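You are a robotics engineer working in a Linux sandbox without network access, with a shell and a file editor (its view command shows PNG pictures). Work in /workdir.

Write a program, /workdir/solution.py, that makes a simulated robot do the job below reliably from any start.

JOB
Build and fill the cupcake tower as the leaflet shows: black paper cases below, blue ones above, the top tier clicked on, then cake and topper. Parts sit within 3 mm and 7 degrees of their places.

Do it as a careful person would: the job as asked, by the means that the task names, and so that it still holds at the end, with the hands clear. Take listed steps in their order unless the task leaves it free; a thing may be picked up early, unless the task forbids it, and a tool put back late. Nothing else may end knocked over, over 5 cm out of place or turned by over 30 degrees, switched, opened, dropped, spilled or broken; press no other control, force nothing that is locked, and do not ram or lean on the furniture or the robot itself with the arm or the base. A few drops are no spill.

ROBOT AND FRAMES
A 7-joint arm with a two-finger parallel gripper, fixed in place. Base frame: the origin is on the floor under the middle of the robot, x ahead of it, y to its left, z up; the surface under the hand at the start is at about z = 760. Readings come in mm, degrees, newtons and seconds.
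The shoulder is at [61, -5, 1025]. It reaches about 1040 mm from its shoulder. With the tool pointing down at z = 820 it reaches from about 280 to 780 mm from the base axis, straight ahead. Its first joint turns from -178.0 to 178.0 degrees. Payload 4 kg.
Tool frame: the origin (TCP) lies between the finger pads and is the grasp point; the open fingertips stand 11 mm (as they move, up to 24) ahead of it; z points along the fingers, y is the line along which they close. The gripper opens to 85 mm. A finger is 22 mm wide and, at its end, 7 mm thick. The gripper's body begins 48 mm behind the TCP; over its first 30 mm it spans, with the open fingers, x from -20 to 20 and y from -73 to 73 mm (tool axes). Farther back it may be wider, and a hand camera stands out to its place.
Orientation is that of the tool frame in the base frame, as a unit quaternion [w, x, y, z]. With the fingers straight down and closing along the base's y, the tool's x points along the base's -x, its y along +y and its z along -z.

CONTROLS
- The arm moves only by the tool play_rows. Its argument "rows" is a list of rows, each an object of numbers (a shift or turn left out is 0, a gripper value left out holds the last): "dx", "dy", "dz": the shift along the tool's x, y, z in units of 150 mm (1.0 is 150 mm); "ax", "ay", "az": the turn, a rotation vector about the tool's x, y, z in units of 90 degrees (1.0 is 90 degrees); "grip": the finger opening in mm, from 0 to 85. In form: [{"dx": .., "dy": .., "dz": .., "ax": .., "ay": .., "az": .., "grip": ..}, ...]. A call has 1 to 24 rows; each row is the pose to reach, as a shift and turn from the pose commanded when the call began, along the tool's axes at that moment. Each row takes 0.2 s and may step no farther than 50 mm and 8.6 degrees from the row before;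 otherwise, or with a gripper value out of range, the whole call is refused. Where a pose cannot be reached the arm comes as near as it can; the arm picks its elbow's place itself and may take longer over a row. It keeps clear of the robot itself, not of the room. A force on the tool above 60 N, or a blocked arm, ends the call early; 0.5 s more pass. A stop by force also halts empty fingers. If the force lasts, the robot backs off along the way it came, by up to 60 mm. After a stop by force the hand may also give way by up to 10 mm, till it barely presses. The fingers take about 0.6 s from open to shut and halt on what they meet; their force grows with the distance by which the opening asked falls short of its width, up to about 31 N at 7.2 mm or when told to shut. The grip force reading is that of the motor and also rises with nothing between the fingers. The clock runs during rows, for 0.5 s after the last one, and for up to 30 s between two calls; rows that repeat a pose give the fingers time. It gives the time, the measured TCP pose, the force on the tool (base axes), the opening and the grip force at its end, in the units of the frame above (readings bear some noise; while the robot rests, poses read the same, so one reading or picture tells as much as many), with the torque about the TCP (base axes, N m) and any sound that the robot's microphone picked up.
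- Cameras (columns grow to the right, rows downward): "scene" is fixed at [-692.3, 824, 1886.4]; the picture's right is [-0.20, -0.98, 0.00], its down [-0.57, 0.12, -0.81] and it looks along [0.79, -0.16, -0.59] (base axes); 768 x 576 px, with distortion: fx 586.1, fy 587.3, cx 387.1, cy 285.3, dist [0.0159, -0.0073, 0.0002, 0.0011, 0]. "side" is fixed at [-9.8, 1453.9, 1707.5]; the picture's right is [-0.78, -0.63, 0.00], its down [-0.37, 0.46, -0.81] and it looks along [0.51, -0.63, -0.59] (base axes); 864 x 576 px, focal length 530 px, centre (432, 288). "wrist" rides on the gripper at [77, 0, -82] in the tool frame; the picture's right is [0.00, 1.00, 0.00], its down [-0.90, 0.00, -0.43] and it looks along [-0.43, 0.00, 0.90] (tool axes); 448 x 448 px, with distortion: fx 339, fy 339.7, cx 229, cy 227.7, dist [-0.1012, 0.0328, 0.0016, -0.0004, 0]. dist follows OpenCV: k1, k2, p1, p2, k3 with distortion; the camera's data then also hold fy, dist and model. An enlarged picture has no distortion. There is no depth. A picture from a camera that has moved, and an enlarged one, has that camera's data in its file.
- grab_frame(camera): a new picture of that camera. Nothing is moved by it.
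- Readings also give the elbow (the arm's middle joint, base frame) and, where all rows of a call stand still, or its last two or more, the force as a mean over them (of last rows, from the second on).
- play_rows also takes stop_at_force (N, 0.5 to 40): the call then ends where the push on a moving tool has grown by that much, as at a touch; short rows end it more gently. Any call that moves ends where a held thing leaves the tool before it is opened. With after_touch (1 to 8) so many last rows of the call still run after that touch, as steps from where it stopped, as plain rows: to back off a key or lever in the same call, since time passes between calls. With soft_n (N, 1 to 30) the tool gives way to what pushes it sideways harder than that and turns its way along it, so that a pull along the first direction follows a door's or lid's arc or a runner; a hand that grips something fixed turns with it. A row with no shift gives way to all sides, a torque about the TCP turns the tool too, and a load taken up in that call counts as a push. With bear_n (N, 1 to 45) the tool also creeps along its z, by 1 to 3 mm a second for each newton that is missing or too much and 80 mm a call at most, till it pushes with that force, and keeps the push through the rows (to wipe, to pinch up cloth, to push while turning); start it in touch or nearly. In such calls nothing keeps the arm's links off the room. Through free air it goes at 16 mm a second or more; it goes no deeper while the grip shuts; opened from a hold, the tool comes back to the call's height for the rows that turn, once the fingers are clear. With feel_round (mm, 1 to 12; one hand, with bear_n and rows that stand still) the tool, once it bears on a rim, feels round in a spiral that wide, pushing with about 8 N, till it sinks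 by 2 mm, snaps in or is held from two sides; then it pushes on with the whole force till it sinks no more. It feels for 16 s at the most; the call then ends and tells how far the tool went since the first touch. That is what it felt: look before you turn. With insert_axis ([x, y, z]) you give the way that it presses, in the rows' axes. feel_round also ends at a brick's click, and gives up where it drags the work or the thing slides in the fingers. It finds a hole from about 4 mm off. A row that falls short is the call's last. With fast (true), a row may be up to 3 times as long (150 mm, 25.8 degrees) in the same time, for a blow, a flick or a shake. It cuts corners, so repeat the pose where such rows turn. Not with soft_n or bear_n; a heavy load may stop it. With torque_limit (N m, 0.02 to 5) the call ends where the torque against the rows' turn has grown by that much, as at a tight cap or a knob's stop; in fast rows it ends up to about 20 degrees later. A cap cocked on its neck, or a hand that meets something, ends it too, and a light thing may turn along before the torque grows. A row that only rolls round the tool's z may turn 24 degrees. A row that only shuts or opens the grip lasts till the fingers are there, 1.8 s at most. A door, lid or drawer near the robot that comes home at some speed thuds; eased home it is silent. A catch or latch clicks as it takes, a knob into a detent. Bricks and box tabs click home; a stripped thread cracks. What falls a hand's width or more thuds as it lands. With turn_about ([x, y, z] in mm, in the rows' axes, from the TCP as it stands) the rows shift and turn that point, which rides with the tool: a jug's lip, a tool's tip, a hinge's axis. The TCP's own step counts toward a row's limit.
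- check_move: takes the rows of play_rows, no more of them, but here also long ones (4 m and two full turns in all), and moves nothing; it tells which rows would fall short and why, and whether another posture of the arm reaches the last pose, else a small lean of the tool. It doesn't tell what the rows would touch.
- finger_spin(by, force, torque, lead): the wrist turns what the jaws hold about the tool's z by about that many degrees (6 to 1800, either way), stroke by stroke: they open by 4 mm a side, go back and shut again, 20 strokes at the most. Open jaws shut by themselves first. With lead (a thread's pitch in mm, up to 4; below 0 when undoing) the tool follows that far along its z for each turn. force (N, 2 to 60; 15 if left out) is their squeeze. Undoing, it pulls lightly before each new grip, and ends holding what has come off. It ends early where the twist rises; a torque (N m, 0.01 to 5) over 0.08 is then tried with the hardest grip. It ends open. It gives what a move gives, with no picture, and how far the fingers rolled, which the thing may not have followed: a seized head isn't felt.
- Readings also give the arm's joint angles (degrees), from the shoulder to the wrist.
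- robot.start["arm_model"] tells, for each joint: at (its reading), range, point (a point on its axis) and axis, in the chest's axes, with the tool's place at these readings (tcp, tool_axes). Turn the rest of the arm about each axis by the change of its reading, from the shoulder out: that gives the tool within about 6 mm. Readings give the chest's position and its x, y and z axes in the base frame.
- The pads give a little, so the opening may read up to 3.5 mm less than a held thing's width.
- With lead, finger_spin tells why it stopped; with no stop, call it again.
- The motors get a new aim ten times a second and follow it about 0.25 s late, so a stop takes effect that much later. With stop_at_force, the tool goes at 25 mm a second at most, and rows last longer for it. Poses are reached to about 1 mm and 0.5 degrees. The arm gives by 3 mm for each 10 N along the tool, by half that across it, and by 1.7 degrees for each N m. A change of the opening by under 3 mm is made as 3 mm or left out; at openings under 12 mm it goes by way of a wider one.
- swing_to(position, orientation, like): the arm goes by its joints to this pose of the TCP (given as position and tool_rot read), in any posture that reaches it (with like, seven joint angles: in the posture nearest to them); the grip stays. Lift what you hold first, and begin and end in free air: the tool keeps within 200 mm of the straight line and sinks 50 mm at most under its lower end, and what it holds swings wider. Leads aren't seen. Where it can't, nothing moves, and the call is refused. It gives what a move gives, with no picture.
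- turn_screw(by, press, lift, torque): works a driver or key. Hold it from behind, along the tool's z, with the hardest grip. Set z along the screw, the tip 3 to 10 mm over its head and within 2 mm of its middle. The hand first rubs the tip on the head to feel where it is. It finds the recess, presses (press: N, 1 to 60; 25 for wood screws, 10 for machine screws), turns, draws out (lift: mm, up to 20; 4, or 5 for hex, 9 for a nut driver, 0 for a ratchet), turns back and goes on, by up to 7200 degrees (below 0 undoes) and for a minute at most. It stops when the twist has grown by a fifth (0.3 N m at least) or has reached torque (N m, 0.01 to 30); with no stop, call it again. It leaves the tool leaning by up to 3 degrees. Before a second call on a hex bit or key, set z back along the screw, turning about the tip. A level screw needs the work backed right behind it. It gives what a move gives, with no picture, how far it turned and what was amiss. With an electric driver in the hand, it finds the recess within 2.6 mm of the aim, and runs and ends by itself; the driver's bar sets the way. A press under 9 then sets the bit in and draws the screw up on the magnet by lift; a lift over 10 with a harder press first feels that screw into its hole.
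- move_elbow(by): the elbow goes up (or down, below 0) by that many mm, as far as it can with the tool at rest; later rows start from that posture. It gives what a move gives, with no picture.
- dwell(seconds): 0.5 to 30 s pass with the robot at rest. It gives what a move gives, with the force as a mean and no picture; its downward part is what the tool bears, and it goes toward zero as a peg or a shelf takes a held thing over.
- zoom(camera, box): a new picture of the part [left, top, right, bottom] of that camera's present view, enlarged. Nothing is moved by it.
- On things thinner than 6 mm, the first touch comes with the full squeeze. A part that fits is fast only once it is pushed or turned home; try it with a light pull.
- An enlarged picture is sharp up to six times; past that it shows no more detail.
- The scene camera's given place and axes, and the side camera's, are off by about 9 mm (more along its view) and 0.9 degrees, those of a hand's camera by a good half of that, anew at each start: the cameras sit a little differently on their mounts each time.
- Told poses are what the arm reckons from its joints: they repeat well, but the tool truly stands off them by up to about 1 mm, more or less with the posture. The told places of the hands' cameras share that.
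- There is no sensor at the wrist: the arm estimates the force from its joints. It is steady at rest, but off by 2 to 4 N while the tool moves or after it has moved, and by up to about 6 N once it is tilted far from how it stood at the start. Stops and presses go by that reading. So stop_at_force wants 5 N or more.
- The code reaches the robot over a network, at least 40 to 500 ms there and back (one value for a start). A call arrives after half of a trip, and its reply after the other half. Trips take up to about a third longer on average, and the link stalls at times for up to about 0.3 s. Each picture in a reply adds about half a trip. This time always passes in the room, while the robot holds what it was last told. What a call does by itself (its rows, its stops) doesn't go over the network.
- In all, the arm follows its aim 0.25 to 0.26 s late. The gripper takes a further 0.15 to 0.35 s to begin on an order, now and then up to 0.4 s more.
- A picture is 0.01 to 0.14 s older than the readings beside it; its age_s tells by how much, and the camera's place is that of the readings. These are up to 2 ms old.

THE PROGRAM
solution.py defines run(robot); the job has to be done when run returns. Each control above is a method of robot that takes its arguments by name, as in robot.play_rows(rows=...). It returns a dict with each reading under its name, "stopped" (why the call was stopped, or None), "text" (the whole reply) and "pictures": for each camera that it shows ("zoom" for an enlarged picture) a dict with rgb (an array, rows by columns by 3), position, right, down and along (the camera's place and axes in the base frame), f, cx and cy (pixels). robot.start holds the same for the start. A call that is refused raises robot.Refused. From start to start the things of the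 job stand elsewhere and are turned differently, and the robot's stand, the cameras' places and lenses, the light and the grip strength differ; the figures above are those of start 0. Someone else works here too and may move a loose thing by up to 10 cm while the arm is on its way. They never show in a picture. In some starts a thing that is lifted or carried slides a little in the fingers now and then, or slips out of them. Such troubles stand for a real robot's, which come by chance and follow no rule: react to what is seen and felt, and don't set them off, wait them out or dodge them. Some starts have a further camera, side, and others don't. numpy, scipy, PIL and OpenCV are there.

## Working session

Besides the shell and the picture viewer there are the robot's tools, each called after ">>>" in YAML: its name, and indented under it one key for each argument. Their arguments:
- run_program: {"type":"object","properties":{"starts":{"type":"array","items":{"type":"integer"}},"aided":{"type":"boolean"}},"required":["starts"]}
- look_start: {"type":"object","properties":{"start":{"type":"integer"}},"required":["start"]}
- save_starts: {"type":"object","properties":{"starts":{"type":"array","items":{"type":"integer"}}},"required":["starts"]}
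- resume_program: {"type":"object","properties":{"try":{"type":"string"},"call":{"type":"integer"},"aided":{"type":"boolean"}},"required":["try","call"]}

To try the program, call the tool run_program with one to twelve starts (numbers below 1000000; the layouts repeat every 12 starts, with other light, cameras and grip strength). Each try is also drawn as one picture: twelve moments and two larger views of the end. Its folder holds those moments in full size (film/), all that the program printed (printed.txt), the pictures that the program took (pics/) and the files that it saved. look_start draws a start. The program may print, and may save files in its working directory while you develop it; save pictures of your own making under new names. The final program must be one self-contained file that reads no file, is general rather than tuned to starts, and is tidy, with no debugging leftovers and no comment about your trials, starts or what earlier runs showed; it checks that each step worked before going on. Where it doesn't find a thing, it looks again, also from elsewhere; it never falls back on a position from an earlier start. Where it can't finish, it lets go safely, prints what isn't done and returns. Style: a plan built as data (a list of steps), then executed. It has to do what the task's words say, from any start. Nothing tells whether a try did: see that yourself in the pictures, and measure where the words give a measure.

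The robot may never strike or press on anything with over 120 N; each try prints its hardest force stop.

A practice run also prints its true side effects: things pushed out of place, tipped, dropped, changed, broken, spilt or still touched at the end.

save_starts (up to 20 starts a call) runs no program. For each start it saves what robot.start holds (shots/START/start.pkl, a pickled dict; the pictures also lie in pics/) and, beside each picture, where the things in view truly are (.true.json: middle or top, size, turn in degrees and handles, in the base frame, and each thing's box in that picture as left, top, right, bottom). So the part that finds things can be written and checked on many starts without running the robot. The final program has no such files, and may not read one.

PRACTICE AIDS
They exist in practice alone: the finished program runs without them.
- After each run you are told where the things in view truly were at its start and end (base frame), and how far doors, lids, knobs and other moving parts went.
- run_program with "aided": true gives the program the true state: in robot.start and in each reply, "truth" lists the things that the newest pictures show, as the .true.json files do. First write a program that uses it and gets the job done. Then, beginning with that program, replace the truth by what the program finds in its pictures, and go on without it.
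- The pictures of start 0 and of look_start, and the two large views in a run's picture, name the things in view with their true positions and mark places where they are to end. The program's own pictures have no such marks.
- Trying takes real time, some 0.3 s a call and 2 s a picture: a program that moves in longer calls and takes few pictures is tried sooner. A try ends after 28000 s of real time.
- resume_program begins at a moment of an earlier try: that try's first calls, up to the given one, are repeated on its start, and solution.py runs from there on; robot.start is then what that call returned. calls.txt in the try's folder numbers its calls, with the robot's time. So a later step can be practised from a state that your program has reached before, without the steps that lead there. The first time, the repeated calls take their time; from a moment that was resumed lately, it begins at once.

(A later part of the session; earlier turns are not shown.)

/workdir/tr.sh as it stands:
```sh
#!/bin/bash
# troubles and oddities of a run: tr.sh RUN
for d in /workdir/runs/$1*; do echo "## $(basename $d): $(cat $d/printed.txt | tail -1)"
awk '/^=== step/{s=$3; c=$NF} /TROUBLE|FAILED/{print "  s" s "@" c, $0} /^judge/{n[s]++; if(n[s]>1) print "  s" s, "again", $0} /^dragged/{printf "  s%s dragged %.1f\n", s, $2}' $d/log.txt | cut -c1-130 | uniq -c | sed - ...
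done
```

>>> run_program:
  starts: [49,50,51,52,53,54,55,56,57,58,59,60]
  aided: true

```text
start 49: the program ran to its end; ended at 815 s after 392 calls; force stops 0; side effects: none; picture: runs/034_start49/film.png
truly, at the start (base frame, mm): bottom tier middle [438.0, 496.0, 784.0], turned -46.0 degrees; mini chocolate cupcake middle [314.0, 622.0, 793.0], turned -50.0 degrees; mini chocolate cupcake middle [271.0, 695.0, 793.0], turned -48.0 degrees; mini chocolate cupcake middle [164.0, 703.0, 793.0], turned -81.0 degrees; mini chocolate cupcake middle [262.0, 588.0, 793.0], turned -44.0 degrees; mini chocolate cupcake middle [52.0, 690.0, 793.0], turned 85.0 degrees; mini chocolate cupcake middle [113.0, 616.0, 793.0], turned 156.0 degrees; mini vanilla cupcake middle [222.0, 753.0, 793.0], turned -73.0 degrees; mini vanilla cupcake middle [136.0, 819.0, 793.0], turned -89.0 degrees; mini vanilla cupcake middle [213.0, 645.0, 793.0], turned -69.0 degrees; mini vanilla cupcake middle [208.0, 501.0, 793.0], turned 170.0 degrees; red banded pillar middle [456.0, 244.0, 806.0], turned 88.0 degrees; blue banded pillar middle [525.0, 205.0, 804.0], turned -43.0 degrees; middle tier middle [595.0, 310.0, 787.0], turned -43.0 degrees; little iced cake middle [570.0, 129.0, 791.0], turned 106.0 degrees; life ring topper middle [655.0, 100.0, 804.0], turned -43.0 degrees
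truly, at the end (base frame, mm): bottom tier middle [438.0, 496.0, 784.0], turned -46.0 degrees; mini chocolate cupcake middle [459.0, 570.0, 807.0], turned -45.0 degrees; mini chocolate cupcake middle [365.0, 478.0, 807.0], turned -46.0 degrees; mini chocolate cupcake middle [418.0, 424.0, 807.0], turned -45.0 degrees; mini chocolate cupcake middle [385.0, 551.0, 807.0], turned -46.0 degrees; mini chocolate cupcake middle [512.0, 516.0, 807.0], turned -47.0 degrees; mini chocolate cupcake middle [492.0, 442.0, 807.0], turned -46.0 degrees; mini vanilla cupcake middle [438.0, 445.0, 887.0], turned -47.0 degrees; mini vanilla cupcake middle [490.0, 496.0, 887.0], turned -46.0 degrees; mini vanilla cupcake middle [388.0, 497.0, 887.0], turned -47.0 degrees; mini vanilla cupcake middle [439.0, 549.0, 887.0], turned -47.0 degrees; red banded pillar middle [439.0, 496.0, 833.0], turned 134.0 degrees; blue banded pillar middle [439.0, 496.0, 917.0], turned 42.0 degrees; middle tier middle [439.0, 496.0, 876.0], turned -46.0 degrees; little iced cake middle [439.0, 496.0, 986.0], turned 106.0 degrees; life ring topper middle [438.0, 493.0, 1023.0], turned -45.0 degrees
DONE

start 50: the program ran to its end; ended at 916 s after 452 calls; force stops 0; side effects: none; picture: runs/034_start50/film.png
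truly, at the start (base frame, mm): bottom tier middle [492.0, 411.0, 784.0], turned -43.0 degrees; mini chocolate cupcake middle [177.0, 581.0, 793.0], turned -140.0 degrees; mini chocolate cupcake middle [329.0, 623.0, 793.0], turned 144.0 degrees; mini chocolate cupcake middle [227.0, 642.0, 793.0], turned -76.0 degrees; mini chocolate cupcake middle [369.0, 539.0, 793.0], turned 13.0 degrees; mini chocolate cupcake middle [75.0, 629.0, 793.0], turned 81.0 degrees; mini chocolate cupcake middle [227.0, 535.0, 793.0], turned -35.0 degrees; mini vanilla cupcake middle [281.0, 696.0, 793.0], turned -68.0 degrees; mini vanilla cupcake middle [146.0, 788.0, 781.0], turned 88.0 degrees; mini vanilla cupcake middle [123.0, 701.0, 793.0], turned -157.0 degrees; mini vanilla cupcake middle [323.0, 470.0, 793.0], turned -29.0 degrees; red banded pillar middle [541.0, 192.0, 806.0], turned 51.0 degrees; blue banded pillar middle [605.0, 123.0, 804.0], turned -48.0 degrees; middle tier middle [685.0, 220.0, 787.0], turned -48.0 degrees; little iced cake middle [695.0, 78.0, 791.0], turned -48.0 degrees; life ring topper middle [724.0, 5.0, 804.0], turned -48.0 degrees
truly, at the end (base frame, mm): bottom tier middle [492.0, 411.0, 784.0], turned -43.0 degrees; mini chocolate cupcake middle [419.0, 390.0, 807.0], turned -44.0 degrees; mini chocolate cupcake middle [510.0, 486.0, 807.0], turned -44.0 degrees; mini chocolate cupcake middle [475.0, 337.0, 807.0], turned -43.0 degrees; mini chocolate cupcake middle [437.0, 464.0, 807.0], turned -43.0 degrees; mini chocolate cupcake middle [565.0, 434.0, 807.0], turned -44.0 degrees; mini chocolate cupcake middle [547.0, 360.0, 807.0], turned -43.0 degrees; mini vanilla cupcake middle [494.0, 361.0, 887.0], turned -43.0 degrees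; mini vanilla cupcake middle [544.0, 413.0, 887.0], turned -43.0 degrees; mini vanilla cupcake middle [441.0, 411.0, 887.0], turned -42.0 degrees; mini vanilla cupcake middle [491.0, 465.0, 887.0], turned -41.0 degrees; red banded pillar middle [492.0, 412.0, 833.0], turned 137.0 degrees; blue banded pillar middle [492.0, 412.0, 917.0], turned -131.0 degrees; middle tier middle [492.0, 412.0, 876.0], turned -44.0 degrees; little iced cake middle [493.0, 412.0, 986.0], turned -47.0 degrees; life ring topper middle [491.0, 411.0, 1023.0], turned -43.0 degrees
DONE

start 51: the program ran to its end; ended at 1243 s after 445 calls; force stops 0; side effects: tower cupcake4 on the floor; picture: runs/034_start51/film.png
truly, at the start (base frame, mm): bottom tier middle [366.0, 477.0, 784.0], turned -44.0 degrees; mini chocolate cupcake middle [100.0, 807.0, 793.0], turned -84.0 degrees; mini chocolate cupcake middle [198.0, 692.0, 793.0], turned -47.0 degrees; mini chocolate cupcake middle [28.0, 654.0, 793.0], turned 17.0 degrees; mini chocolate cupcake middle [190.0, 585.0, 793.0], turned -43.0 degrees; mini chocolate cupcake middle [-53.0, 787.0, 781.0], turned -138.0 degrees; mini chocolate cupcake middle [83.0, 593.0, 793.0], turned -39.0 degrees; mini vanilla cupcake middle [149.0, 749.0, 793.0], turned -72.0 degrees; mini vanilla cupcake middle [70.0, 727.0, 793.0], turned -153.0 degrees; mini vanilla cupcake middle [141.0, 642.0, 793.0], turned -68.0 degrees; mini vanilla cupcake middle [157.0, 508.0, 793.0], turned -52.0 degrees; red banded pillar middle [406.0, 250.0, 806.0], turned 46.0 degrees; blue banded pillar middle [448.0, 222.0, 804.0], turned -45.0 degrees; middle tier middle [521.0, 323.0, 787.0], turned -45.0 degrees; little iced cake middle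 [475.0, 132.0, 788.0], turned 95.0 degrees; life ring topper middle [573.0, 111.0, 804.0], turned -45.0 degrees
truly, at the end (base frame, mm): bottom tier middle [366.0, 477.0, 784.0], turned -44.0 degrees; mini chocolate cupcake middle [294.0, 457.0, 807.0], turned -43.0 degrees; mini chocolate cupcake middle [311.0, 530.0, 807.0], turned -44.0 degrees; mini chocolate cupcake middle [439.0, 499.0, 807.0], turned -43.0 degrees; mini chocolate cupcake middle [420.0, 425.0, 807.0], turned -46.0 degrees; mini chocolate cupcake middle [-274.0, 624.0, 21.0], turned 157.0 degrees; mini chocolate cupcake middle [385.0, 551.0, 807.0], turned -44.0 degrees; mini vanilla cupcake middle [149.0, 749.0, 793.0], turned -72.0 degrees; mini vanilla cupcake middle [70.0, 727.0, 793.0], turned -153.0 degrees; mini vanilla cupcake middle [141.0, 642.0, 793.0], turned -68.0 degrees; mini vanilla cupcake middle [157.0, 508.0, 793.0], turned -52.0 degrees; red banded pillar middle [366.0, 477.0, 833.0], turned 45.0 degrees; blue banded pillar middle [448.0, 222.0, 804.0], turned -45.0 degrees; middle tier middle [521.0, 323.0, 787.0], turned -45.0 degrees; little iced cake middle [475.0, 132.0, 788.0], turned 95.0 degrees; life ring topper middle [573.0, 111.0, 804.0], turned -45.0 degrees
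FAILED 7 no cupcake in a black case is to be seen

start 52: the program ran to its end; ended at 1349 s after 538 calls; force stops 0; side effects: none; picture: runs/034_start52/film.png
truly, at the start (base frame, mm): bottom tier middle [463.0, 449.0, 784.0], turned -46.0 degrees; mini chocolate cupcake middle [180.0, 664.0, 793.0], turned -127.0 degrees; mini chocolate cupcake middle [296.0, 666.0, 793.0], turned -44.0 degrees; mini chocolate cupcake middle [196.0, 526.0, 793.0], turned -66.0 degrees; mini chocolate cupcake middle [341.0, 593.0, 793.0], turned 49.0 degrees; mini chocolate cupcake middle [39.0, 670.0, 793.0], turned -10.0 degrees; mini chocolate cupcake middle [127.0, 620.0, 793.0], turned -139.0 degrees; mini vanilla cupcake middle [243.0, 721.0, 793.0], turned -69.0 degrees; mini vanilla cupcake middle [136.0, 723.0, 793.0], turned -32.0 degrees; mini vanilla cupcake middle [272.0, 563.0, 793.0], turned -15.0 degrees; mini vanilla cupcake middle [280.0, 438.0, 781.0], turned 38.0 degrees; red banded pillar middle [486.0, 231.0, 806.0], turned -179.0 degrees; blue banded pillar middle [542.0, 194.0, 804.0], turned -36.0 degrees; middle tier middle [631.0, 269.0, 787.0], turned -43.0 degrees; little iced cake middle [608.0, 87.0, 791.0], turned -23.0 degrees; life ring topper middle [691.0, 59.0, 804.0], turned -43.0 degrees
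truly, at the end (base frame, mm): bottom tier middle [463.0, 449.0, 784.0], turned -46.0 degrees; mini chocolate cupcake middle [410.0, 503.0, 807.0], turned -46.0 degrees; mini chocolate cupcake middle [441.0, 376.0, 807.0], turned -47.0 degrees; mini chocolate cupcake middle [485.0, 522.0, 807.0], turned -47.0 degrees; mini chocolate cupcake middle [537.0, 466.0, 807.0], turned -48.0 degrees; mini chocolate cupcake middle [515.0, 393.0, 807.0], turned -45.0 degrees; mini chocolate cupcake middle [389.0, 430.0, 807.0], turned -46.0 degrees; mini vanilla cupcake middle [461.0, 398.0, 887.0], turned -46.0 degrees; mini vanilla cupcake middle [411.0, 452.0, 887.0], turned -47.0 degrees; mini vanilla cupcake middle [466.0, 500.0, 887.0], turned -48.0 degrees; mini vanilla cupcake middle [515.0, 446.0, 887.0], turned -46.0 degrees; red banded pillar middle [463.0, 449.0, 833.0], turned -138.0 degrees; blue banded pillar middle [463.0, 449.0, 917.0], turned -138.0 degrees; middle tier middle [463.0, 449.0, 876.0], turned -48.0 degrees; little iced cake middle [463.0, 449.0, 986.0], turned -24.0 degrees; life ring topper middle [460.0, 448.0, 1023.0], turned -47.0 degrees
DONE

start 53: the program ran to its end; ended at 940 s after 470 calls; force stops 0; side effects: none; picture: runs/034_start53/film.png
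truly, at the start (base frame, mm): bottom tier middle [388.0, 460.0, 784.0], turned -51.0 degrees; mini chocolate cupcake middle [-21.0, 694.0, 793.0], turned -89.0 degrees; mini chocolate cupcake middle [205.0, 669.0, 793.0], turned -44.0 degrees; mini chocolate cupcake middle [79.0, 642.0, 793.0], turned 56.0 degrees; mini chocolate cupcake middle [200.0, 551.0, 793.0], turned -178.0 degrees; mini chocolate cupcake middle [47.0, 729.0, 793.0], turned -61.0 degrees; mini chocolate cupcake middle [95.0, 564.0, 793.0], turned -36.0 degrees; mini vanilla cupcake middle [153.0, 724.0, 793.0], turned -69.0 degrees; mini vanilla cupcake middle [21.0, 599.0, 793.0], turned 67.0 degrees; mini vanilla cupcake middle [150.0, 616.0, 793.0], turned -65.0 degrees; mini vanilla cupcake middle [143.0, 498.0, 793.0], turned 70.0 degrees; red banded pillar middle [493.0, 157.0, 806.0], turned 129.0 degrees; blue banded pillar middle [628.0, 172.0, 804.0], turned -100.0 degrees; middle tier middle [554.0, 279.0, 787.0], turned -45.0 degrees; little iced cake middle [412.0, 227.0, 791.0], turned 49.0 degrees; life ring topper middle [605.0, 67.0, 804.0], turned -45.0 degrees
truly, at the end (base frame, mm): bottom tier middle [388.0, 460.0, 784.0], turned -51.0 degrees; mini chocolate cupcake middle [437.0, 402.0, 807.0], turned -51.0 degrees; mini chocolate cupcake middle [340.0, 519.0, 807.0], turned -52.0 degrees; mini chocolate cupcake middle [415.0, 532.0, 807.0], turned -52.0 degrees; mini chocolate cupcake middle [313.0, 447.0, 807.0], turned -51.0 degrees; mini chocolate cupcake middle [361.0, 389.0, 807.0], turned -50.0 degrees; mini chocolate cupcake middle [463.0, 473.0, 807.0], turned -52.0 degrees; mini vanilla cupcake middle [439.0, 456.0, 887.0], turned -50.0 degrees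; mini vanilla cupcake middle [393.0, 512.0, 887.0], turned -50.0 degrees; mini vanilla cupcake middle [337.0, 465.0, 887.0], turned -50.0 degrees; mini vanilla cupcake middle [383.0, 409.0, 887.0], turned -50.0 degrees; red banded pillar middle [388.0, 461.0, 833.0], turned -140.0 degrees; blue banded pillar middle [388.0, 461.0, 917.0], turned -51.0 degrees; middle tier middle [388.0, 461.0, 876.0], turned -51.0 degrees; little iced cake middle [389.0, 461.0, 986.0], turned 44.0 degrees; life ring topper middle [387.0, 460.0, 1023.0], turned -51.0 degrees
DONE

start 54: the program ran to its end; ended at 830 s after 430 calls; force stops 0; side effects: none; picture: runs/034_start54/film.png
truly, at the start (base frame, mm): bottom tier middle [347.0, 477.0, 784.0], turned -122.0 degrees; mini chocolate cupcake middle [80.0, 810.0, 793.0], turned -77.0 degrees; mini chocolate cupcake middle [192.0, 707.0, 793.0], turned -40.0 degrees; mini chocolate cupcake middle [85.0, 702.0, 793.0], turned -73.0 degrees; mini chocolate cupcake middle [215.0, 618.0, 793.0], turned 131.0 degrees; mini chocolate cupcake middle [-14.0, 675.0, 793.0], turned -11.0 degrees; mini chocolate cupcake middle [64.0, 567.0, 793.0], turned 70.0 degrees; mini vanilla cupcake middle [136.0, 759.0, 793.0], turned -65.0 degrees; mini vanilla cupcake middle [0.0, 780.0, 793.0], turned -161.0 degrees; mini vanilla cupcake middle [117.0, 624.0, 793.0], turned 32.0 degrees; mini vanilla cupcake middle [158.0, 544.0, 793.0], turned 53.0 degrees; red banded pillar middle [395.0, 253.0, 806.0], turned -46.0 degrees; blue banded pillar middle [430.0, 200.0, 804.0], turned 106.0 degrees; middle tier middle [516.0, 307.0, 787.0], turned -46.0 degrees; little iced cake middle [487.0, 161.0, 791.0], turned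 -136.0 degrees; life ring topper middle [563.0, 94.0, 804.0], turned -46.0 degrees
truly, at the end (base frame, mm): bottom tier middle [347.0, 477.0, 784.0], turned -122.0 degrees; mini chocolate cupcake middle [271.0, 480.0, 807.0], turned -122.0 degrees; mini chocolate cupcake middle [388.0, 542.0, 807.0], turned -122.0 degrees; mini chocolate cupcake middle [312.0, 545.0, 807.0], turned -122.0 degrees; mini chocolate cupcake middle [423.0, 475.0, 807.0], turned -123.0 degrees; mini chocolate cupcake middle [307.0, 412.0, 807.0], turned -121.0 degrees; mini chocolate cupcake middle [383.0, 410.0, 807.0], turned -121.0 degrees; mini vanilla cupcake middle [399.0, 490.0, 887.0], turned -122.0 degrees; mini vanilla cupcake middle [360.0, 428.0, 887.0], turned -121.0 degrees; mini vanilla cupcake middle [297.0, 466.0, 887.0], turned -123.0 degrees; mini vanilla cupcake middle [337.0, 528.0, 887.0], turned -124.0 degrees; red banded pillar middle [347.0, 478.0, 833.0], turned -32.0 degrees; blue banded pillar middle [348.0, 478.0, 917.0], turned 58.0 degrees; middle tier middle [348.0, 478.0, 876.0], turned -32.0 degrees; little iced cake middle [347.0, 479.0, 986.0], turned -137.0 degrees; life ring topper middle [348.0, 476.0, 1023.0], turned 58.0 degrees
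DONE

start 55: the program ran to its end; ended at 1571 s after 742 calls; force stops 0; side effects: none; picture: runs/034_start55/film.png
truly, at the start (base frame, mm): bottom tier middle [525.0, 10.0, 784.0], turned -92.0 degrees; mini chocolate cupcake middle [591.0, 419.0, 793.0], turned -125.0 degrees; mini chocolate cupcake middle [591.0, 267.0, 793.0], turned -88.0 degrees; mini chocolate cupcake middle [407.0, 459.0, 793.0], turned 169.0 degrees; mini chocolate cupcake middle [538.0, 193.0, 793.0], turned 91.0 degrees; mini chocolate cupcake middle [408.0, 373.0, 793.0], turned 5.0 degrees; mini chocolate cupcake middle [429.0, 282.0, 793.0], turned 1.0 degrees; mini vanilla cupcake middle [505.0, 367.0, 793.0], turned 173.0 degrees; mini vanilla cupcake middle [513.0, 440.0, 793.0], turned 118.0 degrees; mini vanilla cupcake middle [515.0, 267.0, 793.0], turned -109.0 degrees; mini vanilla cupcake middle [434.0, 164.0, 793.0], turned 10.0 degrees; red banded pillar middle [426.0, -185.0, 806.0], turned 127.0 degrees; blue banded pillar middle [413.0, -256.0, 804.0], turned 60.0 degrees; middle tier middle [537.0, -225.0, 787.0], turned -93.0 degrees; little iced cake middle [445.0, -333.0, 791.0], turned -93.0 degrees; life ring topper middle [415.0, -405.0, 804.0], turned -93.0 degrees
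truly, at the end (base frame, mm): bottom tier middle [525.0, 10.0, 784.0], turned -92.0 degrees; mini chocolate cupcake middle [591.0, 419.0, 793.0], turned -125.0 degrees; mini chocolate cupcake middle [591.0, 267.0, 793.0], turned -88.0 degrees; mini chocolate cupcake middle [407.0, 459.0, 793.0], turned 169.0 degrees; mini chocolate cupcake middle [538.0, 193.0, 793.0], turned 91.0 degrees; mini chocolate cupcake middle [408.0, 373.0, 793.0], turned 5.0 degrees; mini chocolate cupcake middle [429.0, 282.0, 793.0], turned 1.0 degrees; mini vanilla cupcake middle [505.0, 367.0, 793.0], turned 173.0 degrees; mini vanilla cupcake middle [513.0, 440.0, 793.0], turned 118.0 degrees; mini vanilla cupcake middle [515.0, 267.0, 793.0], turned -109.0 degrees; mini vanilla cupcake middle [434.0, 164.0, 793.0], turned 10.0 degrees; red banded pillar middle [470.0, 548.0, 797.0], turned -87.0 degrees; blue banded pillar middle [413.0, -256.0, 804.0], turned 60.0 degrees; middle tier middle [537.0, -225.0, 787.0], turned -93.0 degrees; little iced cake middle [445.0, -333.0, 791.0], turned -93.0 degrees; life ring topper middle [415.0, -405.0, 804.0], turned -93.0 degrees
FAILED 1 the red banded pillar doesn't go in

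start 56: the program ran to its end; ended at 1280 s after 572 calls; force stops 0; side effects: none; picture: runs/034_start56/film.png
truly, at the start (base frame, mm): bottom tier middle [445.0, 476.0, 784.0], turned -48.0 degrees; mini chocolate cupcake middle [192.0, 785.0, 793.0], turned -80.0 degrees; mini chocolate cupcake middle [300.0, 677.0, 793.0], turned -43.0 degrees; mini chocolate cupcake middle [185.0, 667.0, 793.0], turned -110.0 degrees; mini chocolate cupcake middle [298.0, 557.0, 793.0], turned 45.0 degrees; mini chocolate cupcake middle [65.0, 687.0, 793.0], turned 47.0 degrees; mini chocolate cupcake middle [141.0, 564.0, 793.0], turned -72.0 degrees; mini vanilla cupcake middle [246.0, 731.0, 793.0], turned -68.0 degrees; mini vanilla cupcake middle [139.0, 731.0, 793.0], turned -31.0 degrees; mini vanilla cupcake middle [246.0, 624.0, 793.0], turned -64.0 degrees; mini vanilla cupcake middle [246.0, 516.0, 793.0], turned -27.0 degrees; red banded pillar middle [566.0, 144.0, 806.0], turned -87.0 degrees; blue banded pillar middle [757.0, 60.0, 776.0], turned -134.0 degrees; middle tier middle [599.0, 295.0, 787.0], turned -45.0 degrees; little iced cake middle [648.0, 155.0, 791.0], turned 134.0 degrees; life ring topper middle [651.0, 83.0, 804.0], turned -45.0 degrees
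truly, at the end (base frame, mm): bottom tier middle [445.0, 476.0, 784.0], turned -48.0 degrees; mini chocolate cupcake middle [422.0, 403.0, 807.0], turned -47.0 degrees; mini chocolate cupcake middle [370.0, 460.0, 807.0], turned -48.0 degrees; mini chocolate cupcake middle [394.0, 532.0, 807.0], turned -49.0 degrees; mini chocolate cupcake middle [519.0, 493.0, 807.0], turned -50.0 degrees; mini chocolate cupcake middle [496.0, 419.0, 807.0], turned -47.0 degrees; mini chocolate cupcake middle [468.0, 548.0, 807.0], turned -48.0 degrees; mini vanilla cupcake middle [497.0, 475.0, 887.0], turned -47.0 degrees; mini vanilla cupcake middle [443.0, 425.0, 887.0], turned -47.0 degrees; mini vanilla cupcake middle [393.0, 478.0, 887.0], turned -48.0 degrees; mini vanilla cupcake middle [447.0, 528.0, 887.0], turned -47.0 degrees; red banded pillar middle [445.0, 476.0, 833.0], turned -138.0 degrees; blue banded pillar middle [445.0, 476.0, 917.0], turned 131.0 degrees; middle tier middle [445.0, 476.0, 876.0], turned -47.0 degrees; little iced cake middle [445.0, 476.0, 986.0], turned 131.0 degrees; life ring topper middle [443.0, 476.0, 1023.0], turned -48.0 degrees
DONE

start 57: the program ran to its end; ended at 942 s after 447 calls; force stops 0; side effects: none; picture: runs/034_start57/film.png
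truly, at the start (base frame, mm): bottom tier middle [446.0, 415.0, 784.0], turned -45.0 degrees; mini chocolate cupcake middle [122.0, 746.0, 793.0], turned -79.0 degrees; mini chocolate cupcake middle [232.0, 641.0, 793.0], turned -42.0 degrees; mini chocolate cupcake middle [80.0, 581.0, 793.0], turned -17.0 degrees; mini chocolate cupcake middle [301.0, 548.0, 793.0], turned 37.0 degrees; mini chocolate cupcake middle [17.0, 636.0, 793.0], turned -71.0 degrees; mini chocolate cupcake middle [127.0, 531.0, 793.0], turned -34.0 degrees; mini vanilla cupcake middle [126.0, 638.0, 793.0], turned -171.0 degrees; mini vanilla cupcake middle [42.0, 703.0, 793.0], turned -129.0 degrees; mini vanilla cupcake middle [179.0, 586.0, 793.0], turned -63.0 degrees; mini vanilla cupcake middle [228.0, 406.0, 781.0], turned -175.0 degrees; red banded pillar middle [460.0, 162.0, 806.0], turned 102.0 degrees; blue banded pillar middle [533.0, 130.0, 804.0], turned -42.0 degrees; middle tier middle [601.0, 235.0, 787.0], turned -42.0 degrees; little iced cake middle [595.0, 64.0, 791.0], turned 172.0 degrees; life ring topper middle [663.0, 26.0, 804.0], turned -42.0 degrees
truly, at the end (base frame, mm): bottom tier middle [446.0, 415.0, 784.0], turned -45.0 degrees; mini chocolate cupcake middle [372.0, 396.0, 807.0], turned -43.0 degrees; mini chocolate cupcake middle [426.0, 342.0, 807.0], turned -46.0 degrees; mini chocolate cupcake middle [500.0, 361.0, 807.0], turned -44.0 degrees; mini chocolate cupcake middle [520.0, 435.0, 807.0], turned -46.0 degrees; mini chocolate cupcake middle [466.0, 489.0, 807.0], turned -45.0 degrees; mini chocolate cupcake middle [393.0, 469.0, 807.0], turned -46.0 degrees; mini vanilla cupcake middle [446.0, 466.0, 887.0], turned -44.0 degrees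; mini vanilla cupcake middle [446.0, 364.0, 887.0], turned -43.0 degrees; mini vanilla cupcake middle [395.0, 414.0, 887.0], turned -45.0 degrees; mini vanilla cupcake middle [499.0, 415.0, 887.0], turned -41.0 degrees; red banded pillar middle [447.0, 415.0, 833.0], turned 135.0 degrees; blue banded pillar middle [446.0, 415.0, 917.0], turned 44.0 degrees; middle tier middle [446.0, 415.0, 876.0], turned -44.0 degrees; little iced cake middle [447.0, 415.0, 986.0], turned 170.0 degrees; life ring topper middle [445.0, 414.0, 1023.0], turned -45.0 degrees
DONE

start 58: the program ran to its end; ended at 1078 s after 530 calls; force stops 0; side effects: none; picture: runs/034_start58/film.png
truly, at the start (base frame, mm): bottom tier middle [507.0, 418.0, 784.0], turned -49.0 degrees; mini chocolate cupcake middle [178.0, 728.0, 793.0], turned 6.0 degrees; mini chocolate cupcake middle [326.0, 634.0, 793.0], turned -40.0 degrees; mini chocolate cupcake middle [219.0, 627.0, 793.0], turned -73.0 degrees; mini chocolate cupcake middle [362.0, 518.0, 793.0], turned -106.0 degrees; mini chocolate cupcake middle [153.0, 585.0, 793.0], turned -166.0 degrees; mini chocolate cupcake middle [210.0, 505.0, 793.0], turned 73.0 degrees; mini vanilla cupcake middle [269.0, 684.0, 793.0], turned -65.0 degrees; mini vanilla cupcake middle [36.0, 664.0, 781.0], turned 55.0 degrees; mini vanilla cupcake middle [275.0, 577.0, 793.0], turned -61.0 degrees; mini vanilla cupcake middle [297.0, 456.0, 793.0], turned -72.0 degrees; red banded pillar middle [543.0, 197.0, 806.0], turned -45.0 degrees; blue banded pillar middle [593.0, 115.0, 804.0], turned 135.0 degrees; middle tier middle [663.0, 252.0, 787.0], turned -45.0 degrees; little iced cake middle [655.0, 78.0, 791.0],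 turned -147.0 degrees; life ring topper middle [714.0, 40.0, 804.0], turned -45.0 degrees
truly, at the end (base frame, mm): bottom tier middle [507.0, 418.0, 784.0], turned -49.0 degrees; mini chocolate cupcake middle [484.0, 347.0, 807.0], turned -49.0 degrees; mini chocolate cupcake middle [457.0, 476.0, 807.0], turned -49.0 degrees; mini chocolate cupcake middle [433.0, 404.0, 807.0], turned -49.0 degrees; mini chocolate cupcake middle [558.0, 361.0, 807.0], turned -49.0 degrees; mini chocolate cupcake middle [532.0, 491.0, 807.0], turned -48.0 degrees; mini chocolate cupcake middle [583.0, 434.0, 807.0], turned -50.0 degrees; mini vanilla cupcake middle [506.0, 367.0, 887.0], turned -48.0 degrees; mini vanilla cupcake middle [560.0, 417.0, 887.0], turned -48.0 degrees; mini vanilla cupcake middle [457.0, 422.0, 887.0], turned -49.0 degrees; mini vanilla cupcake middle [512.0, 471.0, 887.0], turned -47.0 degrees; red banded pillar middle [507.0, 419.0, 833.0], turned 41.0 degrees; blue banded pillar middle [508.0, 419.0, 917.0], turned -137.0 degrees; middle tier middle [508.0, 419.0, 876.0], turned -48.0 degrees; little iced cake middle [508.0, 419.0, 986.0], turned -151.0 degrees; life ring topper middle [506.0, 418.0, 1023.0], turned -49.0 degrees
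DONE

start 59: the program ran to its end; ended at 778 s after 396 calls; force stops 0; side effects: none; picture: runs/034_start59/film.png
truly, at the start (base frame, mm): bottom tier middle [492.0, 429.0, 784.0], turned -43.0 degrees; mini chocolate cupcake middle [228.0, 750.0, 793.0], turned -80.0 degrees; mini chocolate cupcake middle [335.0, 642.0, 793.0], turned -43.0 degrees; mini chocolate cupcake middle [228.0, 642.0, 793.0], turned -76.0 degrees; mini chocolate cupcake middle [165.0, 565.0, 793.0], turned 39.0 degrees; mini chocolate cupcake middle [100.0, 602.0, 793.0], turned 114.0 degrees; mini chocolate cupcake middle [224.0, 479.0, 793.0], turned 30.0 degrees; mini vanilla cupcake middle [298.0, 448.0, 793.0], turned -50.0 degrees; mini vanilla cupcake middle [174.0, 696.0, 793.0], turned -31.0 degrees; mini vanilla cupcake middle [281.0, 588.0, 793.0], turned -64.0 degrees; mini vanilla cupcake middle [337.0, 519.0, 793.0], turned 171.0 degrees; red banded pillar middle [461.0, 260.0, 776.0], turned -132.0 degrees; blue banded pillar middle [577.0, 120.0, 804.0], turned 175.0 degrees; middle tier middle [652.0, 254.0, 787.0], turned -43.0 degrees; little iced cake middle [676.0, 114.0, 791.0], turned -43.0 degrees; life ring topper middle [712.0, 45.0, 804.0], turned -43.0 degrees
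truly, at the end (base frame, mm): bottom tier middle [492.0, 429.0, 784.0], turned -43.0 degrees; mini chocolate cupcake middle [476.0, 355.0, 807.0], turned -43.0 degrees; mini chocolate cupcake middle [420.0, 406.0, 807.0], turned -44.0 degrees; mini chocolate cupcake middle [509.0, 503.0, 807.0], turned -44.0 degrees; mini chocolate cupcake middle [436.0, 481.0, 807.0], turned -43.0 degrees; mini chocolate cupcake middle [565.0, 451.0, 807.0], turned -43.0 degrees; mini chocolate cupcake middle [547.0, 378.0, 807.0], turned -42.0 degrees; mini vanilla cupcake middle [441.0, 427.0, 887.0], turned -42.0 degrees; mini vanilla cupcake middle [545.0, 431.0, 887.0], turned -45.0 degrees; mini vanilla cupcake middle [495.0, 377.0, 887.0], turned -41.0 degrees; mini vanilla cupcake middle [490.0, 480.0, 887.0], turned -43.0 degrees; red banded pillar middle [492.0, 429.0, 833.0], turned -133.0 degrees; blue banded pillar middle [493.0, 429.0, 917.0], turned -135.0 degrees; middle tier middle [492.0, 429.0, 876.0], turned -43.0 degrees; little iced cake middle [492.0, 429.0, 986.0], turned -40.0 degrees; life ring topper middle [490.0, 430.0, 1023.0], turned -43.0 degrees
DONE

start 60: the program ran to its end; ended at 795 s after 424 calls; force stops 0; side effects: none; picture: runs/034_start60/film.png
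truly, at the start (base frame, mm): bottom tier middle [424.0, 473.0, 784.0], turned -43.0 degrees; mini chocolate cupcake middle [163.0, 811.0, 793.0], turned -79.0 degrees; mini chocolate cupcake middle [272.0, 705.0, 793.0], turned -42.0 degrees; mini chocolate cupcake middle [119.0, 661.0, 793.0], turned -17.0 degrees; mini chocolate cupcake middle [297.0, 603.0, 793.0], turned 36.0 degrees; mini chocolate cupcake middle [26.0, 704.0, 793.0], turned 47.0 degrees; mini chocolate cupcake middle [166.0, 596.0, 793.0], turned -34.0 degrees; mini vanilla cupcake middle [218.0, 758.0, 793.0], turned -67.0 degrees; mini vanilla cupcake middle [110.0, 756.0, 793.0], turned -30.0 degrees; mini vanilla cupcake middle [219.0, 650.0, 793.0], turned -63.0 degrees; mini vanilla cupcake middle [196.0, 523.0, 793.0], turned 65.0 degrees; red banded pillar middle [537.0, 206.0, 806.0], turned 37.0 degrees; blue banded pillar middle [409.0, 278.0, 795.0], turned 32.0 degrees; middle tier middle [605.0, 307.0, 787.0], turned -46.0 degrees; little iced cake middle [583.0, 139.0, 791.0], turned 9.0 degrees; life ring topper middle [654.0, 94.0, 804.0], turned -46.0 degrees
truly, at the end (base frame, mm): bottom tier middle [424.0, 473.0, 784.0], turned -43.0 degrees; mini chocolate cupcake middle [407.0, 398.0, 807.0], turned -45.0 degrees; mini chocolate cupcake middle [352.0, 450.0, 807.0], turned -43.0 degrees; mini chocolate cupcake middle [480.0, 423.0, 807.0], turned -43.0 degrees; mini chocolate cupcake middle [497.0, 496.0, 807.0], turned -44.0 degrees; mini chocolate cupcake middle [368.0, 524.0, 807.0], turned -44.0 degrees; mini chocolate cupcake middle [440.0, 548.0, 807.0], turned -44.0 degrees; mini vanilla cupcake middle [475.0, 475.0, 887.0], turned -45.0 degrees; mini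 vanilla cupcake middle [428.0, 421.0, 887.0], turned -43.0 degrees; mini vanilla cupcake middle [373.0, 469.0, 887.0], turned -41.0 degrees; mini vanilla cupcake middle [422.0, 524.0, 887.0], turned -42.0 degrees; red banded pillar middle [424.0, 472.0, 833.0], turned 138.0 degrees; blue banded pillar middle [424.0, 473.0, 917.0], turned 136.0 degrees; middle tier middle [424.0, 472.0, 876.0], turned -42.0 degrees; little iced cake middle [425.0, 473.0, 986.0], turned 12.0 degrees; life ring topper middle [424.0, 471.0, 1023.0], turned -44.0 degrees
DONE
```

```bash
cd /workdir; ./tr.sh 034; cat o45.py | head -40; cat sl.sh raw.sh
```

```text
## 034_start49: DONE
s9 dragged 0.2
## 034_start50: DONE
s9 dragged -1.4
s9 dragged -0.2
## 034_start51: FAILED 7 no cupcake in a black case is to be seen
s7@183 TROUBLE no cupcake in a black case is to be seen
s7@183 TROUBLE the cupcake in a black case has slipped
4   s7@183 TROUBLE no cupcake in a black case is to be seen
s7@183 FAILED no cupcake in a black case is to be seen
## 034_start52: DONE
s3@84 TROUBLE the cupcake in a black case has slipped
s7@208 TROUBLE the cupcake in a black case has slipped
s9 dragged -1.3
s9 dragged -0.9
s12 again judge [-0.1  0.8  0.7] turn 1.1
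## 034_start53: DONE
s3@92 TROUBLE the cupcake in a black case is no longer where it was
s9 dragged -1.4
s9 dragged -1.2
s11 again judge [ 0.2 -0.9  0.3] turn 0.4
## 034_start54: DONE
s2@65 TROUBLE the cupcake in a black case has slipped
s9 dragged 0.4
## 034_start55: FAILED 1 the red banded pillar doesn't go in
s1@42 TROUBLE the red banded pillar has slipped
5   s1@42 TROUBLE the red banded pillar doesn't go in
s1@42 FAILED the red banded pillar doesn't go in
## 034_start56: DONE
s2@77 TROUBLE the fingers met something on their way to the cupcake in a black case
s4@159 TROUBLE the tower isn't where it was
s9@311 TROUBLE the blue banded pillar has slipped
s9 dragged 0.1
## 034_start57: DONE
s4@108 TROUBLE the cupcake in a black case is no longer where it was
s9 dragged -0.0
## 034_start58: DONE
s4@106 TROUBLE the cupcake in a black case has slipped
s9 dragged -1.4
s9 dragged -1.5
s9 dragged -1.4
s9 dragged -1.1
s10 again judge [ 1.2 -0.5  1. ] turn 1.0
## 034_start59: DONE
s9 dragged -1.2
## 034_start60: DONE
s9 dragged 1.6
s9 dragged -0.0
s16 again judge [-0.1 -0.8  1.3] turn 2.6
# final true offsets of each part from its parent, in the hand's axes at release / radial / body axes
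from off import *
import re
np.set_printoptions(suppress=True,linewidth=200,precision=2)
R={}
for d in sorted(sum((glob.glob(f'runs/{r}*') for r in sys.argv[1:]),[])):
    L=pickle.load(open(d+'/log.pkl','rb')); lines=open(d+'/log.txt').read().split('\n'); hand={}
    for l in lines:
        if l.startswith('=== step'): step=int(l.split()[2])
        m=re.search(r'pic (\d+) base',l)
        if m: hand[step]=int(m[1])
    T={}
    for l in L[hand[15]:]:
        for t in l['truth'] or []: T[t['name'],tuple(np.round(np.array(t['centre'])/8))]=t
    T=list(T.values()); get=lambda n:[t for t in T if n in t['name']]
    if not get('bottom') or not get('middle'): print(d,'?'); continue
    b,mi=get('bottom')[-1],get('middle')[-1]
    for s,i in hand.items():
        tl=tool_of(L[i]); c=tl[:3,0]*[1,1,0]; c=unit(c); at=apply(tl,Z*20)
        n={1:'red',8:'middle',9:'blue band',15:'iced'}.get(s,'choc' if s<8 else 'vanilla' if s<14 else None)
        if not n or not get(n): continue
        t=min(get(n),key=lambda t:norm((t['centre']-at)[:2])); p=np.array(t['centre'])
        if norm((p-at)[:2])>35: continue
        if n=='choc': ref=min((np.array(b['centre'])+76.1*heading(b['yaw']+60.*k) for k in range(6)),key=lambda q:norm((q-p)[:2]))
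        elif n=='vanilla': ref=min((np.array(mi['centre'])+52.1*heading(mi['yaw']+45+90.*k) for k in range(4)),key=lambda q:norm((q-p)[:2]))
        else:
            par=get({'red':'bottom','middle':'red','blue band':'middle','iced':'blue band'}[n])
            if not par: continue
            ref=np.array(par[-1]['centre'])
        e=(p-ref)*[1,1,0]; rad=unit((p-[61,-5,0])*[1,1,0]); bx=heading(float(t['yaw']))
        R.setdefault(n,[]).append([e@c,e@np.cross(Z,c),e@rad,e@np.cross(Z,rad),e@bx,e@np.cross(Z,bx),norm(e)])
print('cam-x cam-y radial tangential body-x body-y |e|')
for n,v in R.items(): print('%-10s'%n,len(v),np.mean(v,0),'sd',np.std(v,0)[:2],'max %.1f'%np.max(v,0)[-1])
#!/bin/bash
# short log: sl.sh RUN [from-step]
f=$(ls -d /workdir/runs/$1*)/log.txt
sed -n "/=== step ${2:-1} /,\$p" $f | grep -v '^  #' | grep -v '^merits' | sed -E 's/^measure /m /; s/ rate 0.00//; s/ +/ /g' | cut -c1-150
#!/bin/bash
# raw.sh RUN 'from-regex' N : compact raw log
f=$(ls -d /workdir/runs/$1*)/log.txt
sed -n "/$2/,\$p" $f | sed -E 's/j \[[^]]*\] //; s/\[.mean force: [^]]*\]//; s/: the force on.*/ FORCE/; s/; the commanded.*//; s/ +/ /g; s/ rate 0.00//; s/.stop_at_force.: //; s/ play / /' | grep -v '^load -\?[2468]0' | cut -c1-120 | head -$3
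```

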